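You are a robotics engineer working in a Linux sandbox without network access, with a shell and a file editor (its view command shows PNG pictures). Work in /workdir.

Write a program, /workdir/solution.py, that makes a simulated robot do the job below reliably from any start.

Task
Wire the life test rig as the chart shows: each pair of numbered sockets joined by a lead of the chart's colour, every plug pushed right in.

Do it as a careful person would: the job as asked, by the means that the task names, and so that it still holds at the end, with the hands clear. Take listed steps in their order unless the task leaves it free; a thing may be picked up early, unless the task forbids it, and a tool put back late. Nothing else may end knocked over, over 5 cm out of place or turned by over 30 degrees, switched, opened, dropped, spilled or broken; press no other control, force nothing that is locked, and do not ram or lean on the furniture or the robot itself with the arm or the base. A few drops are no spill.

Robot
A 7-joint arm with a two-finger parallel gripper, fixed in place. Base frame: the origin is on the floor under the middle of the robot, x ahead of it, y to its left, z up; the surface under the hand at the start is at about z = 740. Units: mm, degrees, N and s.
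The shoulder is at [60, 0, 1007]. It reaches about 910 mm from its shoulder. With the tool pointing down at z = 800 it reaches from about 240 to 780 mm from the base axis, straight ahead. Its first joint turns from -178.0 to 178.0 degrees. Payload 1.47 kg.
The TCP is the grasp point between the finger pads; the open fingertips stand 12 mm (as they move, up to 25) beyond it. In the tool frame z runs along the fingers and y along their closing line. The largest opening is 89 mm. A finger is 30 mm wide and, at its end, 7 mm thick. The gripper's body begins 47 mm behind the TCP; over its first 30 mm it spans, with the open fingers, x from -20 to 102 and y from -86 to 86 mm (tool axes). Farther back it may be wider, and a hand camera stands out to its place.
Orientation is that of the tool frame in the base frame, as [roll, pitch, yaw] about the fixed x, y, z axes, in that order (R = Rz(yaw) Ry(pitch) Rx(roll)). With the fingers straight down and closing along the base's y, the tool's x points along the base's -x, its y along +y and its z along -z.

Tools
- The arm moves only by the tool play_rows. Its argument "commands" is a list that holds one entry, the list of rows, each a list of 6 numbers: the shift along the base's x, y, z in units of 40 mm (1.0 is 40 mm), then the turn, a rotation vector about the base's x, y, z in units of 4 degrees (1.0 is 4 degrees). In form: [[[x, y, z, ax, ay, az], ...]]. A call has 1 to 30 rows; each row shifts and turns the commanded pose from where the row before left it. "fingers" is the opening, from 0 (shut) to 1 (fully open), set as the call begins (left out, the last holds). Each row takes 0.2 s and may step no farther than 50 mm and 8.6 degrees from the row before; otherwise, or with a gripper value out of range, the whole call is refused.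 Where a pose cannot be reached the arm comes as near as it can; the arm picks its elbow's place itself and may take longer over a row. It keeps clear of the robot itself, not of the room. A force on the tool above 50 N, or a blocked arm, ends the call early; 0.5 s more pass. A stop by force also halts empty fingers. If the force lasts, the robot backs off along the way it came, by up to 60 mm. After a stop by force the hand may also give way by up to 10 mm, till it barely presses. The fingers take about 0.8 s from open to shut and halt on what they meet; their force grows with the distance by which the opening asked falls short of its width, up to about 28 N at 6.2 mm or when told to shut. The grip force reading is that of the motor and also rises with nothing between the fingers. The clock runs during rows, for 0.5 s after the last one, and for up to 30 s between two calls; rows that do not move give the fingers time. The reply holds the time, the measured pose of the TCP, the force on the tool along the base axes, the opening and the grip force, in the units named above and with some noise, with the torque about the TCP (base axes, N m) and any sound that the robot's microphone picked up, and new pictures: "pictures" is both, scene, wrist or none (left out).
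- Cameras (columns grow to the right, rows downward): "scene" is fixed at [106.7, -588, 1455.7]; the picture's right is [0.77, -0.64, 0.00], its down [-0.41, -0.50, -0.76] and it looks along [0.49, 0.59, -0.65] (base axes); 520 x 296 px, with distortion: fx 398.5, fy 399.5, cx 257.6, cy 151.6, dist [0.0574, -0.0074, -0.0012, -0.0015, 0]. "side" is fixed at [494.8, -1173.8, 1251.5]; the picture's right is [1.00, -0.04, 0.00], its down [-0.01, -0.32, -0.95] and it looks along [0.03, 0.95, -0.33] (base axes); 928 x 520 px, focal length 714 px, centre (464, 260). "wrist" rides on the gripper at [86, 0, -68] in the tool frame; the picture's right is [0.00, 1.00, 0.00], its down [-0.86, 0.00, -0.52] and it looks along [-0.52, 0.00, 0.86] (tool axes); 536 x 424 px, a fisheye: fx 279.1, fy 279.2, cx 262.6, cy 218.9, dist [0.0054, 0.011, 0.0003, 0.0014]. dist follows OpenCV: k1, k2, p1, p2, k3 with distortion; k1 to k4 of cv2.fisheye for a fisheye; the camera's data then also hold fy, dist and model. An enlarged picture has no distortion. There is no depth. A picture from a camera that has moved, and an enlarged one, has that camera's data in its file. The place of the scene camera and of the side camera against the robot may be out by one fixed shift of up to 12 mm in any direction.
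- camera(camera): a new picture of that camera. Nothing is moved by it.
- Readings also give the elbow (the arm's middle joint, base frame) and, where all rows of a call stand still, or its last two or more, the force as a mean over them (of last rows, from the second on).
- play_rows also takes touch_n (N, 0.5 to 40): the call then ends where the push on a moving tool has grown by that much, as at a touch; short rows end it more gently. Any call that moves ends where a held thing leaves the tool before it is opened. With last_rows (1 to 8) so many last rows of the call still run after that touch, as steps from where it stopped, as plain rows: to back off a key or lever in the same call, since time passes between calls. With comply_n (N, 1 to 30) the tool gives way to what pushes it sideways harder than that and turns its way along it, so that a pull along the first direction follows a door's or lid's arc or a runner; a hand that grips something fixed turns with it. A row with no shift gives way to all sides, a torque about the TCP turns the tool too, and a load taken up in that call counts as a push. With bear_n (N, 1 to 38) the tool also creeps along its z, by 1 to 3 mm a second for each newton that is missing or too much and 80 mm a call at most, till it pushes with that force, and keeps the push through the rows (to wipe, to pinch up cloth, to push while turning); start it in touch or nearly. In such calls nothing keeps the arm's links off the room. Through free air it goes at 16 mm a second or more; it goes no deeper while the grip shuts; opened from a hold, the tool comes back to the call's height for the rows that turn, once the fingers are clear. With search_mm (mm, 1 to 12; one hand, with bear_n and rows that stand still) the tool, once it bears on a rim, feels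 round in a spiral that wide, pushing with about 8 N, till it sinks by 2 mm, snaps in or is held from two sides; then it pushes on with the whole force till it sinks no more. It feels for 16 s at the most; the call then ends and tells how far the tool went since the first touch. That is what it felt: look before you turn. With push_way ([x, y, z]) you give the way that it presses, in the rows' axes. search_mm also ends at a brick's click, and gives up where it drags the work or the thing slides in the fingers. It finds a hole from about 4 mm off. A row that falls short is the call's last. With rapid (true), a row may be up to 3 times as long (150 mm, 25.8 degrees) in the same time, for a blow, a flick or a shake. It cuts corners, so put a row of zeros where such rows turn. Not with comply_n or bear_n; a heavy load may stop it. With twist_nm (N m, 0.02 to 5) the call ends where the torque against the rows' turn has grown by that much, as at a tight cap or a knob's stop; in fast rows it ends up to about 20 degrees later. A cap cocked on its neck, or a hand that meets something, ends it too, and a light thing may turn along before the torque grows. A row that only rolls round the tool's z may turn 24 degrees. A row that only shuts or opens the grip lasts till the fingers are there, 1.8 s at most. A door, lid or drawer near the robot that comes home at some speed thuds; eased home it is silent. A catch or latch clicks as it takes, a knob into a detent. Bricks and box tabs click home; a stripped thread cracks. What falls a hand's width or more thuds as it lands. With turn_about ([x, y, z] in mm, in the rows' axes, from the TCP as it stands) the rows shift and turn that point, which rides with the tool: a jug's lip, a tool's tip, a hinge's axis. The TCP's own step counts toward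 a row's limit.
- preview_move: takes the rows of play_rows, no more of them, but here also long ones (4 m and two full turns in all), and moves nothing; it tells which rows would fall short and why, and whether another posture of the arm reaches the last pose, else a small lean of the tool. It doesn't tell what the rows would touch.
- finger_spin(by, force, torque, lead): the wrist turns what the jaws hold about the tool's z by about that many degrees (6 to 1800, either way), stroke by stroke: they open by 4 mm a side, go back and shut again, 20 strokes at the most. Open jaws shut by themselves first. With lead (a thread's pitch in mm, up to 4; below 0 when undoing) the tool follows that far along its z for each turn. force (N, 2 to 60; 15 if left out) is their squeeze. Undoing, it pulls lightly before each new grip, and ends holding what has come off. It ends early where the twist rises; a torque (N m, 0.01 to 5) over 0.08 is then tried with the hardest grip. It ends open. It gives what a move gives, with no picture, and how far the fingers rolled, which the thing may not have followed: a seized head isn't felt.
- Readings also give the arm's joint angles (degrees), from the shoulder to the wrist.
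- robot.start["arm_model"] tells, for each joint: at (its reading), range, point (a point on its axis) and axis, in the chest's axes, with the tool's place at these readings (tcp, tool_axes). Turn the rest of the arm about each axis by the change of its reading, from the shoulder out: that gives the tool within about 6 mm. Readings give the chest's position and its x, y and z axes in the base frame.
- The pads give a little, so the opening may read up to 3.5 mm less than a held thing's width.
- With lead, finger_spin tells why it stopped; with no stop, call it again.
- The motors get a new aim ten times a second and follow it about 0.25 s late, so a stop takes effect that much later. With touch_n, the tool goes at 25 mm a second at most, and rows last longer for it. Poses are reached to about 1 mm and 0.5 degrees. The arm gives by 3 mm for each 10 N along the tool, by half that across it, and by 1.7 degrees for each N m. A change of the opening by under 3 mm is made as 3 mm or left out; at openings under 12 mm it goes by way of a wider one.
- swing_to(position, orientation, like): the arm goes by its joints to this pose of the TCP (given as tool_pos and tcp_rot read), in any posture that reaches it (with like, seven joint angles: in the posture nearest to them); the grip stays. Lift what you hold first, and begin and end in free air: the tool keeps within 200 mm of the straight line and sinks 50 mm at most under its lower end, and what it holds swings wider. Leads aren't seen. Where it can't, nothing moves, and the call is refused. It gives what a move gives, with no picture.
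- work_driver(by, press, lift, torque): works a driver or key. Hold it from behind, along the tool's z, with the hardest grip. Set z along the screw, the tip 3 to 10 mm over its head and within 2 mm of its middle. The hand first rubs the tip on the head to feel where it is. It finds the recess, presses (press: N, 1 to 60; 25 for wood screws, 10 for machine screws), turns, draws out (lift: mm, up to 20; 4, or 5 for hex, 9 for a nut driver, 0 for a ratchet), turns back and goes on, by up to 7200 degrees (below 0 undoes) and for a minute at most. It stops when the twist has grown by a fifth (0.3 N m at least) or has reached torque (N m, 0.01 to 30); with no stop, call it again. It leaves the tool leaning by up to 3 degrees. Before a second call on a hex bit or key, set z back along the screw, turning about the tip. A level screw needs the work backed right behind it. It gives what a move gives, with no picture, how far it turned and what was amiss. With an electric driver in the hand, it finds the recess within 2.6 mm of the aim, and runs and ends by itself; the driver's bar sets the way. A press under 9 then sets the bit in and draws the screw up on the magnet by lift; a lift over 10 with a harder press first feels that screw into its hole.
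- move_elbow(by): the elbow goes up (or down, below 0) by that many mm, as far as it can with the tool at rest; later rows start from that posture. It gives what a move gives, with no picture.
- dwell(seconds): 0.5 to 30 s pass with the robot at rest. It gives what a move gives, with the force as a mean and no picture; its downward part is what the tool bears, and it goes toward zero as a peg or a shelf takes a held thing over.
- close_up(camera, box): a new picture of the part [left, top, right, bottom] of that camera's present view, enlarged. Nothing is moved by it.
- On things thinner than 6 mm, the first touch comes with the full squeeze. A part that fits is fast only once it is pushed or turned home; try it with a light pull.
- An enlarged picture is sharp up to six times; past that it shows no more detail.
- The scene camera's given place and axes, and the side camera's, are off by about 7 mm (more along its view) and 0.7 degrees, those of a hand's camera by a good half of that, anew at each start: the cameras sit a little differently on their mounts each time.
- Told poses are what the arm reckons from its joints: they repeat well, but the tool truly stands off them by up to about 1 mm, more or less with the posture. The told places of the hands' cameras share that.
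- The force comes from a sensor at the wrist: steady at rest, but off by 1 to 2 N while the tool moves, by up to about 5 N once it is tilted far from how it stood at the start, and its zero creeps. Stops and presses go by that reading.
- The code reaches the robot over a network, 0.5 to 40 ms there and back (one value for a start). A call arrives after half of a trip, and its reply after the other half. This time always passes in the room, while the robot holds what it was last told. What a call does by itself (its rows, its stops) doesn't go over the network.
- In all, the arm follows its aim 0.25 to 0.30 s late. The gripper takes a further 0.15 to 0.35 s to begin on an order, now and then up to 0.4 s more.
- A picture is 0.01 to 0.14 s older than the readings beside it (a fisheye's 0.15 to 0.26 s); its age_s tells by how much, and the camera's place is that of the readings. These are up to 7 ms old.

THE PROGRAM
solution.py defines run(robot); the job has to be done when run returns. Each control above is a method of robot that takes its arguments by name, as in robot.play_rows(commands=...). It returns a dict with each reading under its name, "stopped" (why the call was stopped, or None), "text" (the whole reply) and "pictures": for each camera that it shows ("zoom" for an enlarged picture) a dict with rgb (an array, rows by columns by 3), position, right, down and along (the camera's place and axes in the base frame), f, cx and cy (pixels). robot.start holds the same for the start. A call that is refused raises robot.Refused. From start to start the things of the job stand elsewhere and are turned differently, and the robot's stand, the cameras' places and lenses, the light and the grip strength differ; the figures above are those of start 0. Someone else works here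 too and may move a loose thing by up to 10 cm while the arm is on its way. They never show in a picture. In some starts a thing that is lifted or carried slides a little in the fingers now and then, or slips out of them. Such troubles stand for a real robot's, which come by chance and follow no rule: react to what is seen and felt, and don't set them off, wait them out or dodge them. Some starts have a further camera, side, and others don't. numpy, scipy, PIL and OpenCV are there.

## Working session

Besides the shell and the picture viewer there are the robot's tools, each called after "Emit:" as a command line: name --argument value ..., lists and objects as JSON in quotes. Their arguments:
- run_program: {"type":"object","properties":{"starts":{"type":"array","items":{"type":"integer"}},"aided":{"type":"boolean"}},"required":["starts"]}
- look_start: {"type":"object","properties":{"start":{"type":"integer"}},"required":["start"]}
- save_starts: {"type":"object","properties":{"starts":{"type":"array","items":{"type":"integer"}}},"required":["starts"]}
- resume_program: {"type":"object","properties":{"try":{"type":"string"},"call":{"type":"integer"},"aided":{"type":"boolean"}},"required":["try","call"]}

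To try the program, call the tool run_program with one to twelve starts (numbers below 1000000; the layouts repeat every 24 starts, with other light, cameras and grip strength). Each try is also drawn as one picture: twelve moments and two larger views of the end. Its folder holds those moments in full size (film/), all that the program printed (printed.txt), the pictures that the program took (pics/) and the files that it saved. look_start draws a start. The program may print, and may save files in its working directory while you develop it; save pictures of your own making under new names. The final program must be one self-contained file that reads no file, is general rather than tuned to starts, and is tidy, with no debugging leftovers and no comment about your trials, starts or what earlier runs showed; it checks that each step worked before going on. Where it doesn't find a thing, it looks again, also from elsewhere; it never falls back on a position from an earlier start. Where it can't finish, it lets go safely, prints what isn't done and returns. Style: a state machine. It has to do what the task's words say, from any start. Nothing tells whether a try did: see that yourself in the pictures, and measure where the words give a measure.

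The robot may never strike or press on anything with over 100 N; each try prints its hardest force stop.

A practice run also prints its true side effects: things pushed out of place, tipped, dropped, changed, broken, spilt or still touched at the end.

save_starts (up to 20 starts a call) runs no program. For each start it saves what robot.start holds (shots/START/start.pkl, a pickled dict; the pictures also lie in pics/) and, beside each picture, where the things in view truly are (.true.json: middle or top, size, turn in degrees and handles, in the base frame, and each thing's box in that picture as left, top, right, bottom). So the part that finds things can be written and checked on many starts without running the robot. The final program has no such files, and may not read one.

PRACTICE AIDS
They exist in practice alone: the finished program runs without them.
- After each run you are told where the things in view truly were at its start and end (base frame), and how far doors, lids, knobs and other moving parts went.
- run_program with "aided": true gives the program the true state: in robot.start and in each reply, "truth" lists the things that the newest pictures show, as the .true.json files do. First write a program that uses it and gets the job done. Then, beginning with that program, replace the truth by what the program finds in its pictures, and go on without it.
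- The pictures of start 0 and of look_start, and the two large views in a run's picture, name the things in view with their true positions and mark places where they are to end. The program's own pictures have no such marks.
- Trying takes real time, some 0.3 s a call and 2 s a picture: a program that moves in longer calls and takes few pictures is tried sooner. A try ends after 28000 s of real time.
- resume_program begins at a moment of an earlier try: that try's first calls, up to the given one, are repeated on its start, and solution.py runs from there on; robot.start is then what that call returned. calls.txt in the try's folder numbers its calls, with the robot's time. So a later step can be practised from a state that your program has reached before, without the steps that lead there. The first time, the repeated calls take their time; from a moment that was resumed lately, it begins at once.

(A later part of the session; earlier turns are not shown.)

View /workdir/dev/t.png

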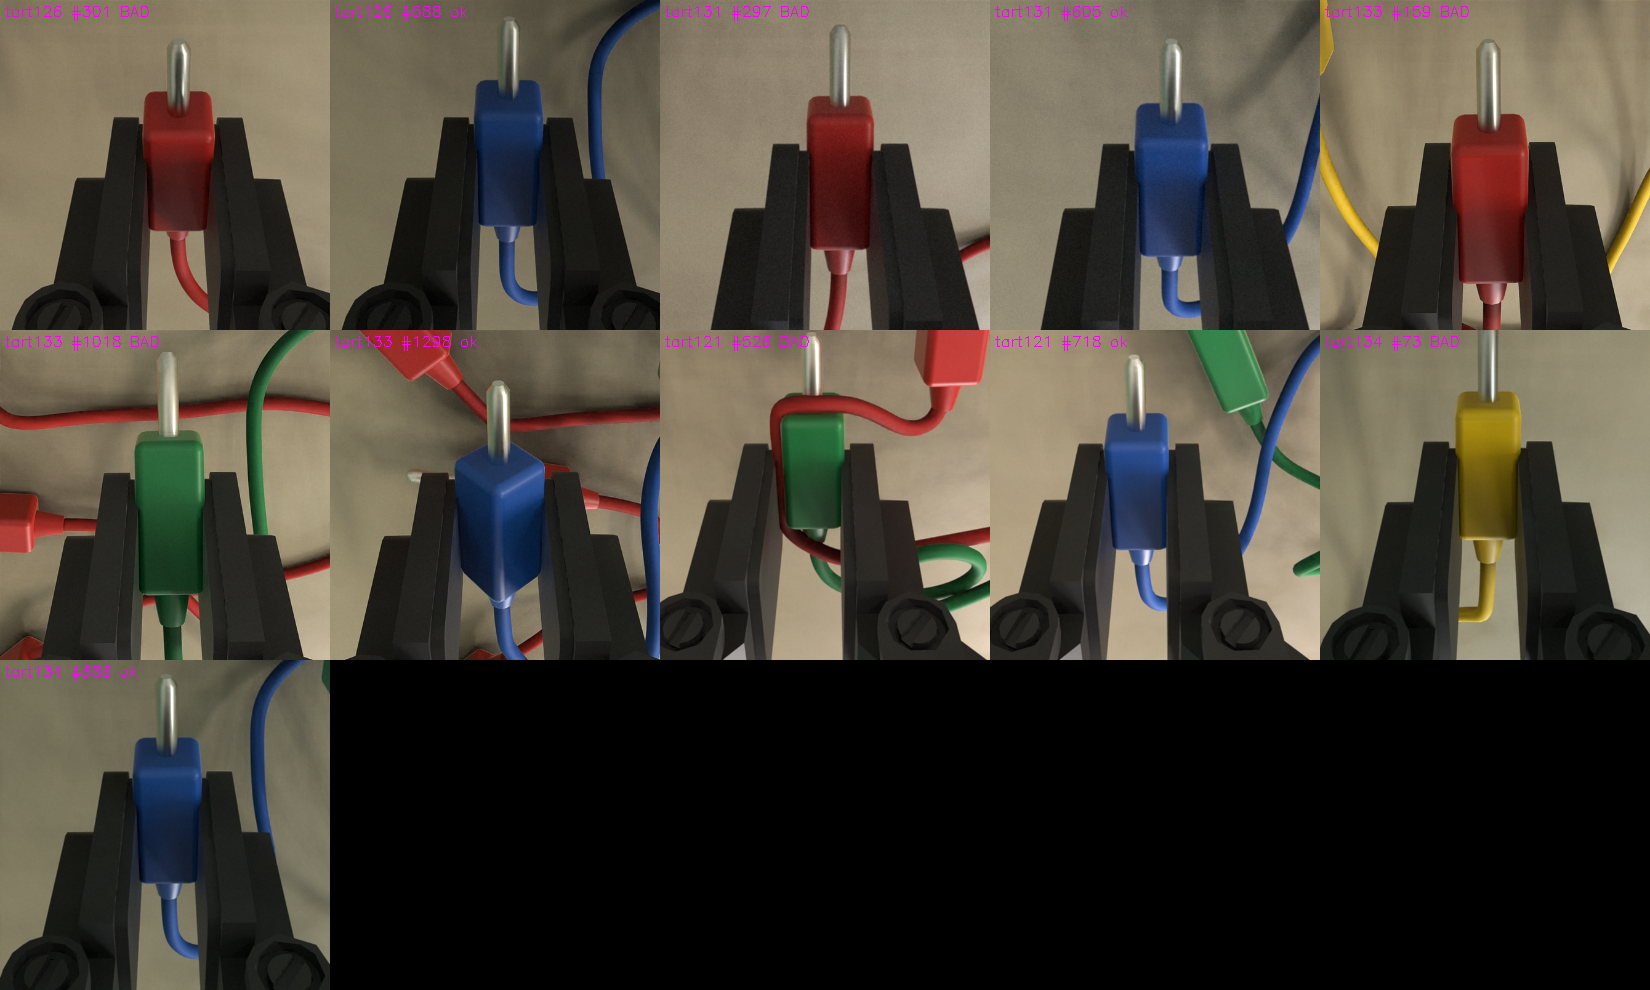

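```bash
cd /workdir/dev; cat build.sh; wc -l src/*; cat src/70_job.py
```

```text
#!/bin/bash
cd /workdir/dev; cat src/[0-9]*.py > lib.py; cat lib.py "$@" > ../solution.py; python3 -m py_compile ../solution.py && wc -l ../solution.py
   30 src/10_head.py
   93 src/20_geometry.py
  131 src/30_rig.py
   38 src/35_colour.py
   88 src/40_chart.py
  233 src/45_plugs.py
   56 src/50_grasp.py
  177 src/60_arm.py
  442 src/70_job.py
 1288 total
# ---------------------------------------------------------------- the job

TRAVEL_HEIGHT = 170.0    # the empty hand clears the rig
LOW_HEIGHT = 62.0        # a held plug clears those that are in
HANG_HEIGHT = 430.0      # a lead hanging from the hand clears the rig
LAY_LINE = -85.0         # where a lead's free end is laid down before the panel
BEHIND_RIG = (RIG_DEPTH + 5, 450, -600, 600)
BEFORE_RIG = (-280, -8, -520, 560)
ON_RIG = (-8, RIG_DEPTH + 5, -520, 520)
SETBACKS_ALLOWED = 10    # for each link, and for getting ready


class Job:
    """The state machine: each state is a method that returns the next one.

    A lead is taken by one plug, lifted over the rig and laid out along the panel on the way
    to its first socket; then its other plug is picked off the table. A lead that offers no
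    plug to take is first laid out by any hold near one; a lead whose second plug lands badly
    is pulled out and laid again."""

    def __init__(self, robot):
        self.arm = Arm(robot)
        self.table = None      # its colour, known once the sockets are found
        self.links = []        # (colour, lower socket, higher socket), from right to left
        self.link = None       # the one in hand
        self.hold = None       # where its lead is taken
        self.taken = set()     # sockets that have their plug
        self.home = set()      # those whose plug is right in
        self.checked = set()   # those that have been inspected since the last setback
        self.misses = []       # places where a grasp has failed
        self.setbacks = Counter()

    def run(self):
        state = self.find_rig
        while state:
            try:
                state = state()
            except (Setback, self.arm.robot.Refused) as setback:
                print(f"{state.__name__}: {setback}")
                self.setbacks[self.link] += 1
                state = self.recover if self.setbacks[self.link] < 2 * SETBACKS_ALLOWED else None
        self.report()

    # ------------------------------------------------------------ helpers

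    def hop(self, p, **options):
        """Take the empty hand over everything to pose p."""
        arm = self.arm
        arm.move(*(arm.within_reach(pose(*q[:2], max(q[2], TRAVEL_HEIGHT), *q[3:])) for q in (arm.pose, p)))
        arm.raise_elbow()
        arm.move(p, rest=2, **options)

    def look_from(self, p, opening=FULL_OPENING):
        self.hop(self.arm.within_reach(p), opening=opening)
        return Sight(self.arm.view(), self.table)

    def look_at(self, x, y, height, pitch=0.0):
        """Look down from above (x, y), or from as near to it as keeps the hand off the wall."""
        y = np.clip(y + self.sidestep, -RIG_LENGTH / 2 - 50, RIG_LENGTH / 2)
        return self.look_from(camera_at(np.clip(x, -120, 280), y, height, 0, pitch))

    def look_before_rig(self, y):
        return self.look_at(-20 - self.sidestep, y, 300)

    def look_behind_rig(self, y):
        return self.look_at(190 - self.sidestep, y, 300, 16)

    @property
    def sidestep(self):
        """After a setback, things are looked at from a little elsewhere."""
        return (0, 25, -15, 40)[self.setbacks[self.link] % 4]

    @property
    def holding(self):
        """Whether the fingers are shut on the hold and nothing else. A plug may be held by its edges."""
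        arm, hold = self.arm, self.hold
        if hold is None or arm.reply["grip_force"] < 10:
            return False
        widest = hold.opening - (8.2 if hold.clutter > 20 else 3.5)
        if hold.is_plug:
            return PLUG_WIDTH - 1.8 < arm.width < min(widest, 1.5 * PLUG_WIDTH)
        return 1.2 < arm.width < widest

    def anchor(self, link):
        """The place of the link's plug that is in, if just one is."""
        numbers = self.taken.intersection(link[1:])
        return socket_place(numbers.pop()) - [PLUG_LENGTH / 2, 0, 0] if len(numbers) == 1 else None

    def plan_grasp(self, hold):
        """The cost and pose of the most upright grasp that fits, or None."""
        misses = sum(np.linalg.norm(place - hold.place) < 10 for place in self.misses)
        if misses > 1 or hold.clutter > 300:
            return None
        steepest = 24 if hold.place[2] > CABLE_WIDTH else 4
        for roll in sorted(range(-steepest, steepest + 1, 2), key=abs):
            p = grasp_pose(hold, roll)
            room = clearance(p, hold.opening, self.chart_foot, self.taken)
            if room > 4 and self.arm.spare_reach(p) > 8:
                return hold.doubt + abs(roll) / 4 + hold.clutter / 30 + max(0, 15 - room) / 10 + 4 * misses, p
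        return None

    def best_of(self, holds):
        """The hold that is easiest to take, or None."""
        plans = [(plan[0], i) for i, hold in enumerate(holds) if (plan := self.plan_grasp(hold))]
        return holds[min(plans)[1]] if plans else None

    def in_socket(self, sight, place):
        """Whether what seems to lie at place is a plug in a socket."""
        seen = sight.view.at_height(place, SOCKET_HEIGHT)
        return -PLUG_LENGTH - 10 < seen[0] < 10 and any(abs(seen[1] - socket_place(n)[1]) < 12 for n in self.taken)

    def loose_plugs(self, colour):
        """The plugs of this colour that lie on the table in the latest sights."""
        return distinct([plug for sight, area in self.sights for plug in find_plugs(sight, colour, area)
                         if not self.in_socket(sight, plug.place)])

    # ------------------------------------------------------------ getting ready

    def find_rig(self):
        """Make out the rig from where the hand began, since the arm hides little of it there."""
        arm, pictures = self.arm, self.arm.robot.start["pictures"]
        if self.setbacks[None]:
            arm.swing(arm.as_pose(arm.start_place + [0, 3 * self.sidestep, 50], arm.start_axes))
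            arm.play([], rest=2, opening=FULL_OPENING)
            arm.frame = guess_rig([arm.picture(camera) for camera in pictures])
        else:
            arm.frame = guess_rig([pictures["scene"], pictures["wrist"]])
        return self.find_sockets

    def find_sockets(self):
        arm = self.arm
        shoulder = arm.frame.from_base(arm.shoulder)
        self.side = 1 if shoulder[1] < 0 else -1
        aside = 0.3 * (-84 - shoulder[0]) + self.sidestep
        arm.swing(camera_at(-170 - self.sidestep, shoulder[1] + self.side * aside, 320, 180))
        arm.play([], rest=2, opening=FULL_OPENING)
        match = match_socket_row(arm.view())
        if match is None:
            raise Setback("the row of sockets isn't seen")
        arm.frame = arm.frame.moved(*match)
        self.table = table_colour(arm.view())
        return self.calibrate

    def calibrate(self):
        arm, pictures = self.arm, []
        for y, heading in ((230, 160), (300, 90), (-120, 90), (120, -90), (-300, -90), (-230, -160)):
            arm.move(camera_at(-125, self.side * y + self.sidestep, 190, self.side * heading), rest=2)
            pictures.append(arm.picture())
        fit = fit_rig_and_mount(pictures, arm.frame)
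        if fit is None:
            raise Setback("the views of the sockets don't agree")
        arm.frame, arm.mount = fit
        return self.touch_table

    def touch_table(self):
        arm = self.arm
        spot = pose(LAY_LINE, -self.side * 120 + self.sidestep, FINGER_REACH, -self.side * 90)
        arm.move(spot + pose(0, 0, 14), rest=1, opening=PLUG_WIDTH)
        if arm.move(spot - pose(0, 0, 14), speed=6, touch_n=3) or arm.true_pose[2] > FINGER_REACH + 10:
            raise Setback("the table isn't felt")
        arm.frame = arm.frame.moved([0, 0, arm.true_pose[2] - FINGER_REACH - 0.2], 0)
        arm.move(spot + pose(0, 0, 150), opening=FULL_OPENING)
        return self.read_chart

    def read_chart(self):
        arm, readings = self.arm, []
        for x, y, z in ((20, 0, 300), (50, 30, 280), (0, -50, 330), (70, -30, 300), (20, 60, 260)):
            arm.move(camera_at(x, y + self.sidestep, z, -self.side * 160, -30), rest=2)
            view = arm.view()
            foot = find_chart_foot(view, self.table)
            links = None if foot is None else read_chart(view, foot, self.table)
            if links and set(links) in readings:
                arm.swing(camera_at(-20, -self.side * 170, 300, 0))
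                self.chart_foot, self.links = foot, sorted(links, key=lambda link: -link[2])
                return self.survey
            readings.append(set(links or ()))
        raise Setback("the chart can't be read")

    # ------------------------------------------------------------ choosing what to take

    def survey(self):
        """Look over the sockets and check the plugs that are in."""
        self.sides = (1, -1) if self.arm.pose[1] > 0 else (-1, 1)
        sights = [self.look_before_rig(170 * side) for side in self.sides]
        self.sights = [(sight, BEFORE_RIG) for sight in sights]
        for link in self.links:
            for number in self.taken.intersection(link[1:]):
                sight = min(sights, key=lambda sight: slant(sight.view, socket_place(number)))
                gap = plug_gap(sight, link[0], number)
                doubtful = (gap is None or gap > 2.5) and number not in self.checked
                if (doubtful or number not in self.home) and self.setbacks[link] < SETBACKS_ALLOWED:
                    self.link, self.socket = link, number
                    return self.inspect_plug
        return self.choose_link

    def choose_link(self):
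        """Finish a lead that is begun; else take a stray, or the next one that lies uncovered."""
        todo = [link for link in self.links
                if not self.taken.issuperset(link[1:]) and self.setbacks[link] < SETBACKS_ALLOWED]
        if not todo:
            return self.park
        for self.link in todo:
            if self.anchor(self.link) is not None:
                return self.find_second_plug
        self.link = todo[0]
        self.sights += [(self.look_behind_rig(-200 * side), BEHIND_RIG) for side in self.sides]
        choices = []
        for colour, link in {link[0]: link for link in reversed(todo)}.items():
            plugs, turn = self.loose_plugs(colour), self.links.index(link) - self.links.index(todo[0])
            for plug in plugs:
                if self.may_lift(plug) and (plan := self.plan_grasp(plug)):
                    cost = plan[0] + 2 * curls_right(plug, plugs)
                    choices.append(((plug.place[0] > 0, turn > 1, not plug.on_top, turn, cost), link, plug))
        rank, link, self.hold = min(choices, key=lambda choice: choice[0], default=((True, True), None, None))
        if rank[0] and (rank[1] or rank[2] and link != todo[0]):
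            return self.find_other_hold
        self.link, self.socket = link, link[2]
        return self.look_closely

    def may_lift(self, hold):
        """Whether hold can't be on a lead that has a plug in."""
        return not any(link[0] == hold.colour and self.anchor(link) is not None and hold.place[0] < RIG_DEPTH
                       for link in self.links)

    def find_other_hold(self):
        """No plug seems free: look from nearer, for a plug or any other hold on a lead."""
        colour, self.socket, visited = self.link[0], self.link[2], []
        lumps = [place for sight, area in self.sights + [(sight, ON_RIG) for sight, _ in self.sights]
                 for place in find_lumps(sight, colour, area)
                 if not self.in_socket(sight, place) and not on_chart(place, self.chart_foot)]
        for lump in lumps:
            if any(inside(lump, area) for area in visited):
                continue
            visited.append(area_about(lump, 60))
            sight = self.look_at(*lump[:2], 220)
            plugs = [plug for plug in find_plugs(sight, colour, visited[-1]) if not self.in_socket(sight, plug.place)]
            others = [nose_hold(sight, plug) for plug in plugs]
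            others += [hold for place in find_lumps(sight, colour, visited[-1]) if not self.in_socket(sight, place)
                       for hold in follow_cable(sight, colour, place, 50) + heap_holds(sight, colour, place)
                       if not self.among_wired(hold)]
            for holds, state in ((plugs, self.look_closely), (others, self.grasp)):
                self.hold = self.best_of([hold for hold in holds if self.may_lift(hold)])
                if self.hold:
                    return state
        raise Setback(f"no {colour} lead is seen that can be taken")

    def among_wired(self, hold):
        """Whether hold lies where a wired lead of its colour may run."""
        return any(colour == hold.colour and a in self.taken
                   and inside(hold.place, (-200, 0, socket_place(b)[1] - 40, socket_place(a)[1] + 40))
                   for colour, a, b in self.links)

    def find_second_plug(self):
        colour, anchor = self.link[0], self.anchor(self.link)
        for aside in (150, 30):
            self.sights = [(self.look_before_rig(anchor[1] + aside), BEFORE_RIG)]
            plugs = [plug for plug in self.loose_plugs(colour) if np.linalg.norm(plug.place - anchor) < LEAD_LENGTH]
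            if len(plugs) > 1:
                plugs = [plug for plug in plugs if self.sights[0][0].joins(colour, anchor, plug.place)]
            self.hold = self.best_of(plugs) if len(plugs) == 1 else None
            if self.hold:
                (self.socket,) = set(self.link[1:]) - self.taken
                return self.look_closely
        return self.unplug

    def look_closely(self):
        """Find the plug again from just above it; it may have been moved."""
        for _ in range(3):
            before = self.hold
            sight = self.look_from(self.plan_grasp(before)[1] + pose(0, 0, 60), before.opening)
            self.hold = self.best_of(find_plugs(sight, before.colour, area_about(before.place, 20), 0.25))
            if self.hold is None:
                break
            if abs(wrap(self.hold.heading - before.heading)) < 25:
                return self.grasp
        self.misses.append(before.place)
        raise Setback(f"the {before.colour} plug can't be taken where it was seen")

    # ------------------------------------------------------------ handling a lead

    def close_on_hold(self, p):
        arm = self.arm
        arm.move(p + pose(0, 0, 22), rest=2, opening=self.hold.opening)
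        arm.move(p, speed=25, rest=1, touch_n=5)
        if arm.true_pose[2] > p[2] + 5:
            raise Setback("something is under the fingers")
        arm.play([], rest=4, opening=0)
        if not self.holding:
            raise Setback(f"the fingers didn't close on just the {self.hold.colour} lead")
        self.grip = np.array([PLUG_AHEAD, 0, (self.hold.place - arm.true_pose[:3]) @ tool_axes(p)[:, 2]])

    def grasp(self):
        p = self.rest_pose = self.plan_grasp(self.hold)[1]
        self.misses.append(self.hold.place)
        if not self.hold.is_plug:
            self.hop(self.arm.within_reach(p + pose(0, 0, 60)), opening=self.hold.opening)
        self.close_on_hold(p)
        return self.carry_lead if self.anchor(self.link) is None else self.bring_plug

    def unplug(self):
        """Take the lead by the plug that is in, to lay its other end down anew."""
        arm = self.arm
        self.setbacks[self.link] += 1
        self.hold = Hold(self.link[0], self.anchor(self.link), 0.0, True, 0.0)
        (self.socket,) = self.taken.intersection(self.link[1:])
        p = socket_pose(self.socket, BODY_GRIP)
        self.hop(p + pose(0, 0, 60), opening=APPROACH_OPENING)
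        self.close_on_hold(p)
        self.home.discard(self.socket)
        arm.move(p - pose(60, 0, 0), speed=20)
        if not self.holding or arm.true_pose[0] > p[0] - 50:
            arm.move(arm.true_pose)
            raise Setback("the plug didn't come out")
        self.taken.discard(self.socket)
        self.rest_pose = pose(LAY_LINE, p[1], FINGER_REACH)
        return self.carry_lead

    def carry_lead(self):
        """Lift the lead clear, and let its free end down on the table to the left of the socket."""
        arm, here = self.arm, self.arm.pose
        x, y = LAY_LINE - self.sidestep / 2, min(socket_place(self.socket)[1] + 275, RIG_LENGTH / 2 + 20)
        lift = [arm.within_reach(pose(*here[:2], z, here[3])) for z in (TRAVEL_HEIGHT, HANG_HEIGHT)]
        if not arm.move(here + pose(0, 0, 30), *lift, speed=130, touch_n=10):
            raise Setback("the lead has caught on something or left the fingers")
        arm.move(arm.within_reach(pose(x, y, HANG_HEIGHT, -90)), speed=130)
        self.rest_pose = pose(x, y - 165, FINGER_REACH, -90)
        arm.raise_elbow()
        arm.play([], rest=3)
        descent = (((0, 335), (65, 275), (165, 190), (255, 110), (295, 80)) if self.hold.is_plug
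                   else ((0, 355), (15, 290), (50, 160), (135, 70)))
        arm.move(*(arm.within_reach(pose(x, y - along, z, -90)) for along, z in descent), speed=130)
        self.misses.clear()
        self.setbacks[self.link] += not self.hold.is_plug
        return self.bring_plug if self.hold.is_plug else self.put_down

    def bring_plug(self):
        """Come to the socket from well before it, so that the cable's slack bows away from the panel."""
        arm, y = self.arm, socket_place(self.socket)[1]
        arm.move(pose(*arm.pose[:2], max(arm.pose[2], LOW_HEIGHT), *arm.pose[3:]),
                 pose(-125, y, LOW_HEIGHT), pose(-55, y, LOW_HEIGHT), speed=120, rest=2)
        hand = arm.true_pose
        view = arm.close_view(hand[:3] + tool_axes(hand) @ [PLUG_AHEAD + 6, 0, 20], 75)
        seat = fit_held_plug(Sight(view, self.table), self.link[0], hand, self.grip, arm.width)
        if seat is None or not self.holding:
            raise Setback("the plug has slid in the fingers")
        self.seated = socket_pose(self.socket, *seat)
        if clearance(self.seated, APPROACH_OPENING, self.chart_foot, ()) < 1.5:
            raise Setback("the plug sits too far back in the fingers")
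        return self.insert

    def put_down(self):
        """Lay what is held on the table, to be taken anew."""
        arm, here, spot = self.arm, self.arm.pose, self.rest_pose + pose(0, 0, 4)
        self.hold = None
        arm.move(*(arm.within_reach(pose(*q[:2], max(here[2], LOW_HEIGHT), *q[3:])) for q in (here, spot)),
                 spot + pose(0, 0, 25), speed=120)
        arm.move(spot, speed=25, touch_n=4)
        arm.play([], rest=3, opening=APPROACH_OPENING)
        return self.survey

    def insert(self):
        """Feel the pin into the socket with a light push, then press the plug in."""
        arm, seated = self.arm, self.seated
        tip = (socket_place(self.socket) + [PIN_LENGTH, 0, 0] - seated[:3]) @ tool_axes(seated)
        for search in (4, 8):
            arm.move(seated - pose(PIN_LENGTH + 12, 0, 0), speed=80)
            arm.move(seated - pose(PIN_LENGTH + 3, 0, 0), speed=25, rest=1)
            arm.feel_in(search)
            hand = arm.true_pose
            depth, _, height = hand[:3] + tool_axes(hand) @ tip
            if arm.heard_snap or depth > PIN_LENGTH / 3:
                self.taken.add(self.socket)
                if not arm.press(seated + pose(0, 0, height - SOCKET_HEIGHT), 28):
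                    return self.push_home
                self.home.add(self.socket)
                return self.withdraw
        arm.move(seated - pose(PIN_LENGTH + 20, 0, 0), speed=60)
        raise Setback(f"the pin doesn't find socket {self.socket}")

    def push_home(self):
        """Press on the plug's shoulders, with the fingers loosely round its cable."""
        arm, seated = self.arm, socket_pose(self.socket, SHOULDER_GRIP)
        arm.move(seated - pose(14, 0, 0), speed=50)
        arm.play([], rest=3, opening=8)
        arm.move(seated - pose(9, 0, 0), speed=25, rest=1)
        if arm.press(seated, 40) or abs(arm.true_pose[0] - seated[0]) < 1.5:
            self.home.add(self.socket)
        return self.withdraw

    def withdraw(self):
        self.arm.move(self.arm.pose + pose(-2, 0, 40), speed=100)
        self.hold = None
        return self.find_second_plug if self.socket in self.home and self.anchor(self.link) is not None else self.survey

    def inspect_plug(self):
        """Look closely at a plug that may not be right in."""
        place = socket_place(self.socket)
        gap = plug_gap(self.look_from(camera_at(-25, place[1] + self.sidestep / 2, 190, 0)), self.link[0], self.socket)
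        self.setbacks[self.link] += 1
        self.checked.add(self.socket)
        self.home.discard(self.socket)
        if gap is None:
            self.taken.discard(self.socket)
        elif gap <= 2:
            self.home.add(self.socket)
        else:
            self.hop(socket_pose(self.socket, SHOULDER_GRIP) + pose(-14, 0, 30), opening=APPROACH_OPENING)
            return self.push_home
        return self.survey

    # ------------------------------------------------------------ setbacks and the end

    def recover(self):
        """Free the hand and begin again from what is seen."""
        arm = self.arm
        self.checked.clear()
        if self.holding and self.socket not in self.taken:
            return self.put_down
        arm.play([], rest=3, opening=max(arm.width, APPROACH_OPENING))
        arm.move(arm.within_reach(pose(*arm.pose[:2], max(arm.pose[2], 200), arm.pose[3])), speed=100)
        if self.links:
            return self.survey
        if self.setbacks[None] >= SETBACKS_ALLOWED:
            return None
        return self.find_rig if self.table is None else self.find_sockets

    def park(self):
        self.hop(pose(-100, 0, 300), opening=FULL_OPENING)
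        return None

    def report(self):
        undone = [f"{colour} {a}-{b}" for colour, a, b in self.links if not self.home.issuperset((a, b))]
        if not self.links:
            print("Not done: nothing is wired, as the rig or its chart couldn't be made out.")
        elif undone:
            print("Not done:", ", ".join(undone))
        else:
            print("All leads are wired as the chart shows.")


def run(robot):
    Job(robot).run()
```

```bash
cd /workdir/dev; cat src/10_head.py src/20_geometry.py src/30_rig.py src/35_colour.py src/40_chart.py
```

```text
"""Wire the life test rig as its chart shows.

Units are mm, degrees and N. Once the rig is found, everything is reckoned in the rig's
frame: the origin is on the table under the middle of the socket panel, X points into the
panel, Y to the left and Z up. A pose is [X, Y, Z, heading, roll, pitch]; the heading is the
way the camera side of the hand faces, which is also the way a held plug points.
"""

import itertools
from collections import Counter
from dataclasses import dataclass

import cv2
import numpy as np
from scipy.optimize import least_squares
from scipy.spatial.transform import Rotation

TABLE_Z = 740.0
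RIG_LENGTH, RIG_DEPTH, RIG_HEIGHT, RIG_PARTS_HEIGHT = 700.0, 70.0, 52.0, 76.0
SOCKETS, SOCKET_PITCH, SOCKET_HEIGHT = 16, 42.0, 22.0
CHART_SLOPE = 60.0
PLUG_WIDTH, PLUG_LENGTH, PIN_LENGTH, CABLE_WIDTH = 13.0, 30.0, 16.0, 3.6
LEAD_LENGTH = 320.0
LEAD_COLOURS = {"red": (3.16, 1, 1.07), "yellow": (1.1, 1, 0.25),  # red, green and blue,
                "green": (0.37, 1, 0.7), "blue": (0.54, 1, 2.23)}  # against the table's
COLOURS = tuple(LEAD_COLOURS)
CAMERA_IN_TOOL = np.array([86.0, 0.0, -68.0])
FULL_OPENING, APPROACH_OPENING = 89.0, 23.0


# ---------------------------------------------------------------- geometry

def wrap(angle):
    return (angle + 180.0) % 360.0 - 180.0


def turn_z(angle):
    return Rotation.from_euler("z", angle, degrees=True).as_matrix()


def pose(x, y, z, heading=0.0, roll=0.0, pitch=0.0):
    return np.array([x, y, z, heading, roll, pitch], float)


def tool_axes(p):
    """The tool's x, y and z axes at pose p, as columns."""
    turn = Rotation.from_euler("ZYX", [p[3], -p[5], p[4]], degrees=True)
    return turn.as_matrix() * [1, -1, -1]


def camera_at(x, y, z, heading, pitch=0.0):
    """The pose that puts the wrist camera at (x, y, z)."""
    p = pose(x, y, z, heading, 0.0, pitch)
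    p[:3] -= tool_axes(p) @ CAMERA_IN_TOOL
    return p


def plane(origin, down, across, rows, columns):
    """A grid of points: origin + row * down + column * across."""
    return (np.asarray(origin, float) + np.multiply.outer(rows, down)[:, None]
            + np.multiply.outer(columns, across)[None])


def socket_place(number):
    number = np.asarray(number, float)
    y = ((SOCKETS + 1) / 2 - number) * SOCKET_PITCH
    return np.stack([np.zeros_like(y), y, np.full_like(y, SOCKET_HEIGHT)], -1)


class Frame:
    """An upright frame, given by its origin and yaw in the robot's base frame."""

    def __init__(self, origin=(0.0, 0.0, 0.0), yaw=0.0):
        self.origin, self.yaw, self.axes = np.array(origin, float), float(yaw), turn_z(yaw)

    def to_base(self, point):
        return np.asarray(point) @ self.axes.T + self.origin

    def from_base(self, point):
        return (np.asarray(point) - self.origin) @ self.axes

    def moved(self, shift, yaw):
        return Frame(self.to_base(shift), self.yaw + yaw)


class View:
    """A picture with its camera. mount is the camera's shift and turn on its bracket."""

    def __init__(self, picture, frame, mount=np.zeros(6)):
        self.picture, self.rgb = picture, picture["rgb"]
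        axes = np.array([picture["right"], picture["down"], picture["along"]], float)
        self.place = frame.from_base(np.array(picture["position"]) + mount[:3] @ axes)
        self.axes = Rotation.from_rotvec(mount[3:], degrees=True).as_matrix() @ axes @ frame.axes
        self.focal = np.array([picture["f"], picture.get("fy", picture["f"])])
        self.centre = np.array([picture["cx"], picture["cy"]])
        self.dist = picture.get("dist")
        self.fisheye = picture.get("model") == "fisheye"

    def project(self, points):
        q = (np.asarray(points, float) - self.place) @ self.axes.T
        xy, depth = q[..., :2], q[..., 2:]
        if self.fisheye:
            radius = np.maximum(np.linalg.norm(xy, axis=-1, keepdims=True), 1e-9)
            angle = np.arctan2(radius, depth)
            xy = xy / radius * angle * np.polyval([*self.dist[::-1], 1.0], angle ** 2)
        else:
            xy = xy / np.maximum(depth, 1e-3)
            if self.dist is not None:
                r2 = np.minimum((xy ** 2).sum(-1, keepdims=True), 2.0)
                xy = xy * (1 + self.dist[0] * r2 + self.dist[1] * r2 ** 2)
        return xy * self.focal + self.centre

    def sample(self, image, points):
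        """What image (the picture, or a map made from it) shows at a grid of points."""
        uv = self.project(points).astype(np.float32)
        return cv2.remap(image, uv[..., 0], uv[..., 1], cv2.INTER_LINEAR)

    def at_height(self, points, z):
        """Where the lines of sight through points meet the level z."""
        way = np.asarray(points, float) - self.place
        return self.place + way * ((z - self.place[2]) / way[..., 2:])


# ---------------------------------------------------------------- seeing the rig

def tint_and_light(rgb, blur):
    """Log colour ratios (red and blue against green) and log brightness."""
    rgb = cv2.GaussianBlur(rgb.astype(np.float32), (0, 0), blur) + 2
    return np.log(rgb[..., [0, 2]] / rgb[..., [1]]), np.log(rgb[..., 1])


def table_and_grey(view):
    """Maps of how much each pixel is like the table, like the rig's case, and valid."""
    tint, light = tint_and_light(view.rgb, 1.0)
    warmth = tint[..., 0] - tint[..., 1]
    lit = light > np.log(50)
    low, high = np.percentile(warmth[lit], [75, 92])
    sample = lit & (warmth > low) & (warmth < high)
    table_tint, table_light = np.median(tint[sample], 0), np.median(light[sample])
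    table = np.exp(-((tint - table_tint) ** 2).sum(-1) / 0.15 ** 2) * (light > table_light - 0.7)
    grey = (np.clip((np.median(warmth[sample]) - warmth) / 0.2, 0, 1)
            * np.clip((light - table_light) / 0.2 + 1, 0, 1))
    return np.dstack([table, grey, np.ones_like(grey)]).astype(np.float32)


def guess_rig(pictures):
    """The rough frame of the rig: a long grey bar within reach, with table on both sides."""
    def mean(image, length, depth):
        return cv2.blur(image, (int(length / step) | 1, int(depth / step) | 1),
                        borderType=cv2.BORDER_CONSTANT)

    step = 6.0
    xs, ys = np.arange(150, 850, step), np.arange(-800, 800, step)
    flank_gap, end_gap = int(80 / step), int((RIG_LENGTH / 2 + 30) / step)
    views = [View(picture, Frame()) for picture in pictures]
    maps = [table_and_grey(view) for view in views]
    found = []
    for yaw in np.arange(-90, 90, 1.5):
        axes = turn_z(yaw)
        points = plane([0, 0, TABLE_Z + 30], axes[:, 0], axes[:, 1], xs, ys)
        seen = sum(view.sample(image, points) for view, image in zip(views, maps))
        table, grey = (seen[..., i] / np.maximum(seen[..., 2], 1) for i in (0, 1))
        flank, end = mean(table, RIG_LENGTH, 30), mean(table - grey, 30, RIG_DEPTH)
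        bar = mean(grey - table, RIG_LENGTH, RIG_DEPTH) + 0.1 * (np.roll(end, end_gap, 1) + np.roll(end, -end_gap, 1))
        score = bar * np.minimum(np.roll(flank, flank_gap, 0), np.roll(flank, -flank_gap, 0))
        score[(xs < 300) | (xs > 700)] = 0
        i, j = np.unravel_index(score.argmax(), score.shape)
        found.append((score[i, j], yaw, xs[i] - RIG_DEPTH / 2, ys[j]))
    _, yaw, x, y = max(found)
    return Frame(turn_z(yaw) @ [x, y, TABLE_Z], yaw)


def dark_discs(grey, radius, contrast):
    """Centres (column, row) of dark discs of about this radius on a light ground, darkest first."""
    reach = int(radius * 1.6)
    offsets = np.mgrid[-reach:reach + 1, -reach:reach + 1]
    distance = np.hypot(*offsets)
    core, ring = distance < radius * 0.85, (distance > radius * 1.2) & (distance <= reach)
    inside, around = (cv2.filter2D(grey, -1, (k / k.sum()).astype(np.float32)) for k in (core, ring))
    depth = (around - inside) / (around + 10)
    peaks = (depth == cv2.dilate(depth, core.astype(np.uint8))) & (depth > contrast)
    centres = []
    for row, column in np.argwhere(peaks)[np.argsort(-depth[peaks])]:
        centre = np.array([column, row], float)
        for _ in range(3):
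            patch = cv2.getRectSubPix(grey, (2 * reach + 1,) * 2, tuple(centre))
            weight = np.clip((around[row, column] - patch) / (around - inside)[row, column], 0.2, 0.8)
            weight = (weight - 0.2) * (distance < radius * 1.25) + 1e-9
            centre += (offsets[::-1] * weight).sum((1, 2)) / weight.sum()
        centres.append(centre)
    return np.array(centres).reshape(-1, 2)


def socket_marks(view, slack):
    """Points on the panel's plane that look like sockets, up to slack off their row."""
    zs = np.arange(SOCKET_HEIGHT - slack - 15, SOCKET_HEIGHT + slack + 15)
    ys = np.arange(-RIG_LENGTH / 2 - 2 * slack, RIG_LENGTH / 2 + 2 * slack)
    grey = view.sample(view.rgb.mean(2).astype(np.float32), plane([0, 0, 0], [0, 0, 1], [0, 1, 0], zs, ys))
    discs = dark_discs(grey, 8.0, 0.25)
    return np.c_[np.zeros(len(discs)), discs + [ys[0], zs[0]]]


def match_socket_row(view):
    """The shift and yaw that bring the frame onto the row of all sockets, or None."""
    marks = view.at_height(socket_marks(view, 70), SOCKET_HEIGHT)
    marks = marks[np.abs(marks[:, 0]) < 90]
    best = (SOCKETS - 3, None)
    for left, right in itertools.permutations(marks, 2):
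        span = left - right
        scale = np.linalg.norm(span) / ((SOCKETS - 1) * SOCKET_PITCH)
        if span[1] < 0.98 * np.linalg.norm(span) or abs(scale - 1) > 0.055:
            continue
        miss = np.linalg.norm(np.linspace(left, right, SOCKETS)[:, None] - marks, axis=-1).min(1)
        score = np.exp(-(miss / 9) ** 2).sum()
        if score > best[0]:
            middle = view.place + ((left + right) / 2 - view.place) / scale
            best = (score, (middle * [1, 1, 0], np.degrees(np.arctan2(-span[0], span[1]))))
    return best[1]


def sight_sockets(view, slack):
    """The nearer sockets that have a mark within slack, and the pixels of those marks."""
    marks, pairs = socket_marks(view, slack), []
    for place in socket_place(np.arange(1, SOCKETS + 1)):
        near = marks[(np.abs(marks - place) < [1, min(slack, SOCKET_PITCH / 2), slack]).all(1)]
        if len(near) and np.linalg.norm(place - view.place) < 380:
            pairs.append([*place, *view.project(near[0])])
    return np.hsplit(np.reshape(pairs, (-1, 5)), [3])


def fit_rig_and_mount(pictures, frame):
    """Refine the rig's frame and the wrist camera's mount from views of the sockets.

    Returns None unless the pictures agree and show each end of the row twice."""
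    def views(x):
        return [View(picture, frame.moved(x[6:9], x[9]), x[:6]) for picture in pictures]

    def misses(x):
        return np.concatenate([view.project(places) - pixels for view, (places, pixels) in zip(views(x), seen)])

    def residuals(x):
        return np.r_[misses(x).ravel() / 0.4, x[:3] / [4, 4, 7], x[3:6] / 0.5, x[8] / 0.3]

    x = np.zeros(10)
    for slack, loss in ((40, "soft_l1"), (14, "soft_l1"), (6, "cauchy")):
        seen = [sight_sockets(view, slack) for view in views(x)]
        x = least_squares(residuals, x, loss=loss, f_scale=2.0).x
    miss = np.linalg.norm(misses(x), axis=1)
    found = np.sort(np.concatenate([places for places, _ in seen])[miss < 3, 1])
    if len(found) < 4 * len(pictures) or np.median(miss) > 1.4 or found[-2] - found[1] < (SOCKETS - 1) * SOCKET_PITCH:
        return None
    return frame.moved([x[6], x[7], 0.0], x[9]), x[:6]


# ---------------------------------------------------------------- colours

def table_colour(view):
    """The colour of the bare table in front of the rig."""
    points = plane([0, 0, 0], [1, 0, 0], [0, 1, 0], np.arange(-140, -20, 4), np.arange(-250, 250, 4))
    pixels = view.sample(view.rgb, points).reshape(-1, 3)
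    return np.median(pixels[pixels.any(1)], 0) + 4.0


def colour_shares(rgb, table):
    """For each lead colour, a map of how much of each pixel has it (0 to 1)."""
    def hue(colour):
        return colour / colour.sum(-1, keepdims=True) - 1 / 3

    seen = hue((cv2.GaussianBlur(rgb.astype(np.float32), (0, 0), 0.5) + 4) / table)
    pure = hue(np.array([LEAD_COLOURS[name] for name in COLOURS]))
    size = np.linalg.norm(pure, axis=1)
    along = seen @ (pure.T / size)
    shares = np.clip(along / size, 0, 1) * (along == along.max(-1, keepdims=True))
    return {name: shares[..., i].astype(np.float32) for i, name in enumerate(COLOURS)}


class Sight:
    """A view of the table, with a map for each lead colour."""

    def __init__(self, view, table):
        self.view, self.shares = view, colour_shares(view.rgb, table)

    def sample(self, colour, points):
        return self.view.sample(self.shares[colour], points)

    def joins(self, colour, a, b):
        """Whether this colour runs unbroken from point a to point b."""
        pieces = cv2.connectedComponents((self.shares[colour] > 0.2).astype(np.uint8))[1]
        u, v = np.clip(self.view.project([a, b]).round().astype(int), 0, np.array(pieces.shape[::-1]) - 1).T
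        return pieces[v[0], u[0]] == pieces[v[1], u[1]] != 0


# ---------------------------------------------------------------- reading the chart

def find_chart_foot(view, table):
    """The right and left end of the line on which the white chart stands, or None."""
    step = 2.0
    xs, ys = np.arange(RIG_DEPTH + 50, 600, step), np.arange(-450, 450, step)
    seen = (view.sample(view.rgb, plane([0, 0, 0], [1, 0, 0], [0, 1, 0], xs, ys)) + 4) / table
    bright = seen.min(2) > 1.2 * np.median(seen[:50, :, 1])
    white = (bright & (seen[..., 2] > 1.08 * seen[..., 0])).astype(np.uint8)
    count, labels, stats, _ = cv2.connectedComponentsWithStats(
        cv2.morphologyEx(white, cv2.MORPH_OPEN, np.ones((4, 4), np.uint8)))
    if count < 2:
        return None
    sheet = labels == 1 + stats[1:, cv2.CC_STAT_AREA].argmax()
    y, x = ys[sheet.any(0)], xs[sheet.argmax(0)][sheet.any(0)]
    on_line = np.zeros(len(y), bool)
    for i, j in itertools.combinations(range(0, len(y), 15), 2):
        near = np.abs(x - x[i] - (y - y[i]) * (x[j] - x[i]) / (y[j] - y[i])) < 4
        if near.sum() > on_line.sum() and abs(x[j] - x[i]) < y[j] - y[i]:
            on_line = near
    if on_line.sum() * step < 200:
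        return None
    ends = y[on_line][[0, -1]]
    return np.c_[np.polyval(np.polyfit(y[on_line], x[on_line], 1), ends), ends, [0, 0]]


def on_chart(place, foot):
    """Whether what seems to lie at place on the table may be a mark on the chart."""
    behind = place[0] - np.interp(place[1], foot[:, 1], foot[:, 0])
    return behind > 0 and foot[0, 1] - behind < place[1] < foot[1, 1] + behind


def find_dot_row(grey):
    """The diagram's row of evenly spaced dots, from socket 1 on, or None."""
    dots = dark_discs(grey, 7.0, 0.3)
    best = (SOCKETS - 2, None)
    for first, last in itertools.permutations(dots, 2):
        span = last - first
        if span[0] > 0.6 * grey.shape[1] and abs(span[1]) < 0.06 * span[0]:
            row = np.linspace(first, last, SOCKETS)
            score = np.exp(-(np.linalg.norm(row[:, None] - dots, axis=-1).min(1) / 6) ** 2).sum()
            if score > best[0]:
                best = (score, row)
    return best[1]


def read_chart(view, foot, table):
    """The chart's links as (colour, lower socket, higher socket), or None.

    In the diagram each link is a coloured line that runs down from one socket's dot,
    across, and up to the other's."""
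    across = (foot[0] - foot[1]) / np.linalg.norm(foot[0] - foot[1])
    slope = np.radians(CHART_SLOPE)
    up = np.cross([0, 0, 1], across) * np.cos(slope) + [0, 0, np.sin(slope)]
    points = plane(foot[1], up, across, np.arange(170, 0, -0.5),
                   np.arange(0, np.linalg.norm(foot[0] - foot[1]), 0.5))
    sheet = view.sample(view.rgb, points)
    dots = find_dot_row(sheet.max(2).astype(np.float32))
    if dots is None:
        return None

    pitch = 20
    step = (dots[-1] - dots[0]) / (SOCKETS - 1) / pitch
    grid = plane(dots[0], [-step[1], step[0]], step, np.arange(5 * pitch),
                 np.arange(-pitch, SOCKETS * pitch)).astype(np.float32)
    diagram = cv2.remap(sheet, grid[..., 0], grid[..., 1], cv2.INTER_LINEAR)
    paper = np.percentile(diagram.reshape(-1, 3), 70, axis=0) + 4
    inks = np.dstack([cv2.dilate(share, np.ones((5, 5), np.uint8))
                      for share in colour_shares(diagram, paper).values()])
    inked = inks.max(2) > 0.15
    stubs = [inks[8:15, pitch * number].sum(0).argmax() for number in range(1, SOCKETS + 1)]

    def link_score(a, b):
        colour = stubs[a - 1]
        drawn = inked * np.where(inks.argmax(2) == colour, 1.0, 0.7)
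        lines = [np.r_[drawn[8:depth, [a * pitch, b * pitch]].ravel(), drawn[depth, a * pitch:b * pitch]]
                 for depth in range(14, len(drawn))]
        return max(line.mean() - 0.03 * (line == 0).sum() for line in lines) if stubs[b - 1] == colour else 0

    scores = {pair: link_score(*pair) for pair in itertools.combinations(range(1, SOCKETS + 1), 2)}
    links, used = [], set()
    for pair in sorted(scores, key=scores.get, reverse=True):
        if scores[pair] > 0.7 and used.isdisjoint(pair):
            links.append((COLOURS[stubs[pair[0] - 1]], *pair))
            used.update(pair)
    return links if len(used) == SOCKETS else None
```

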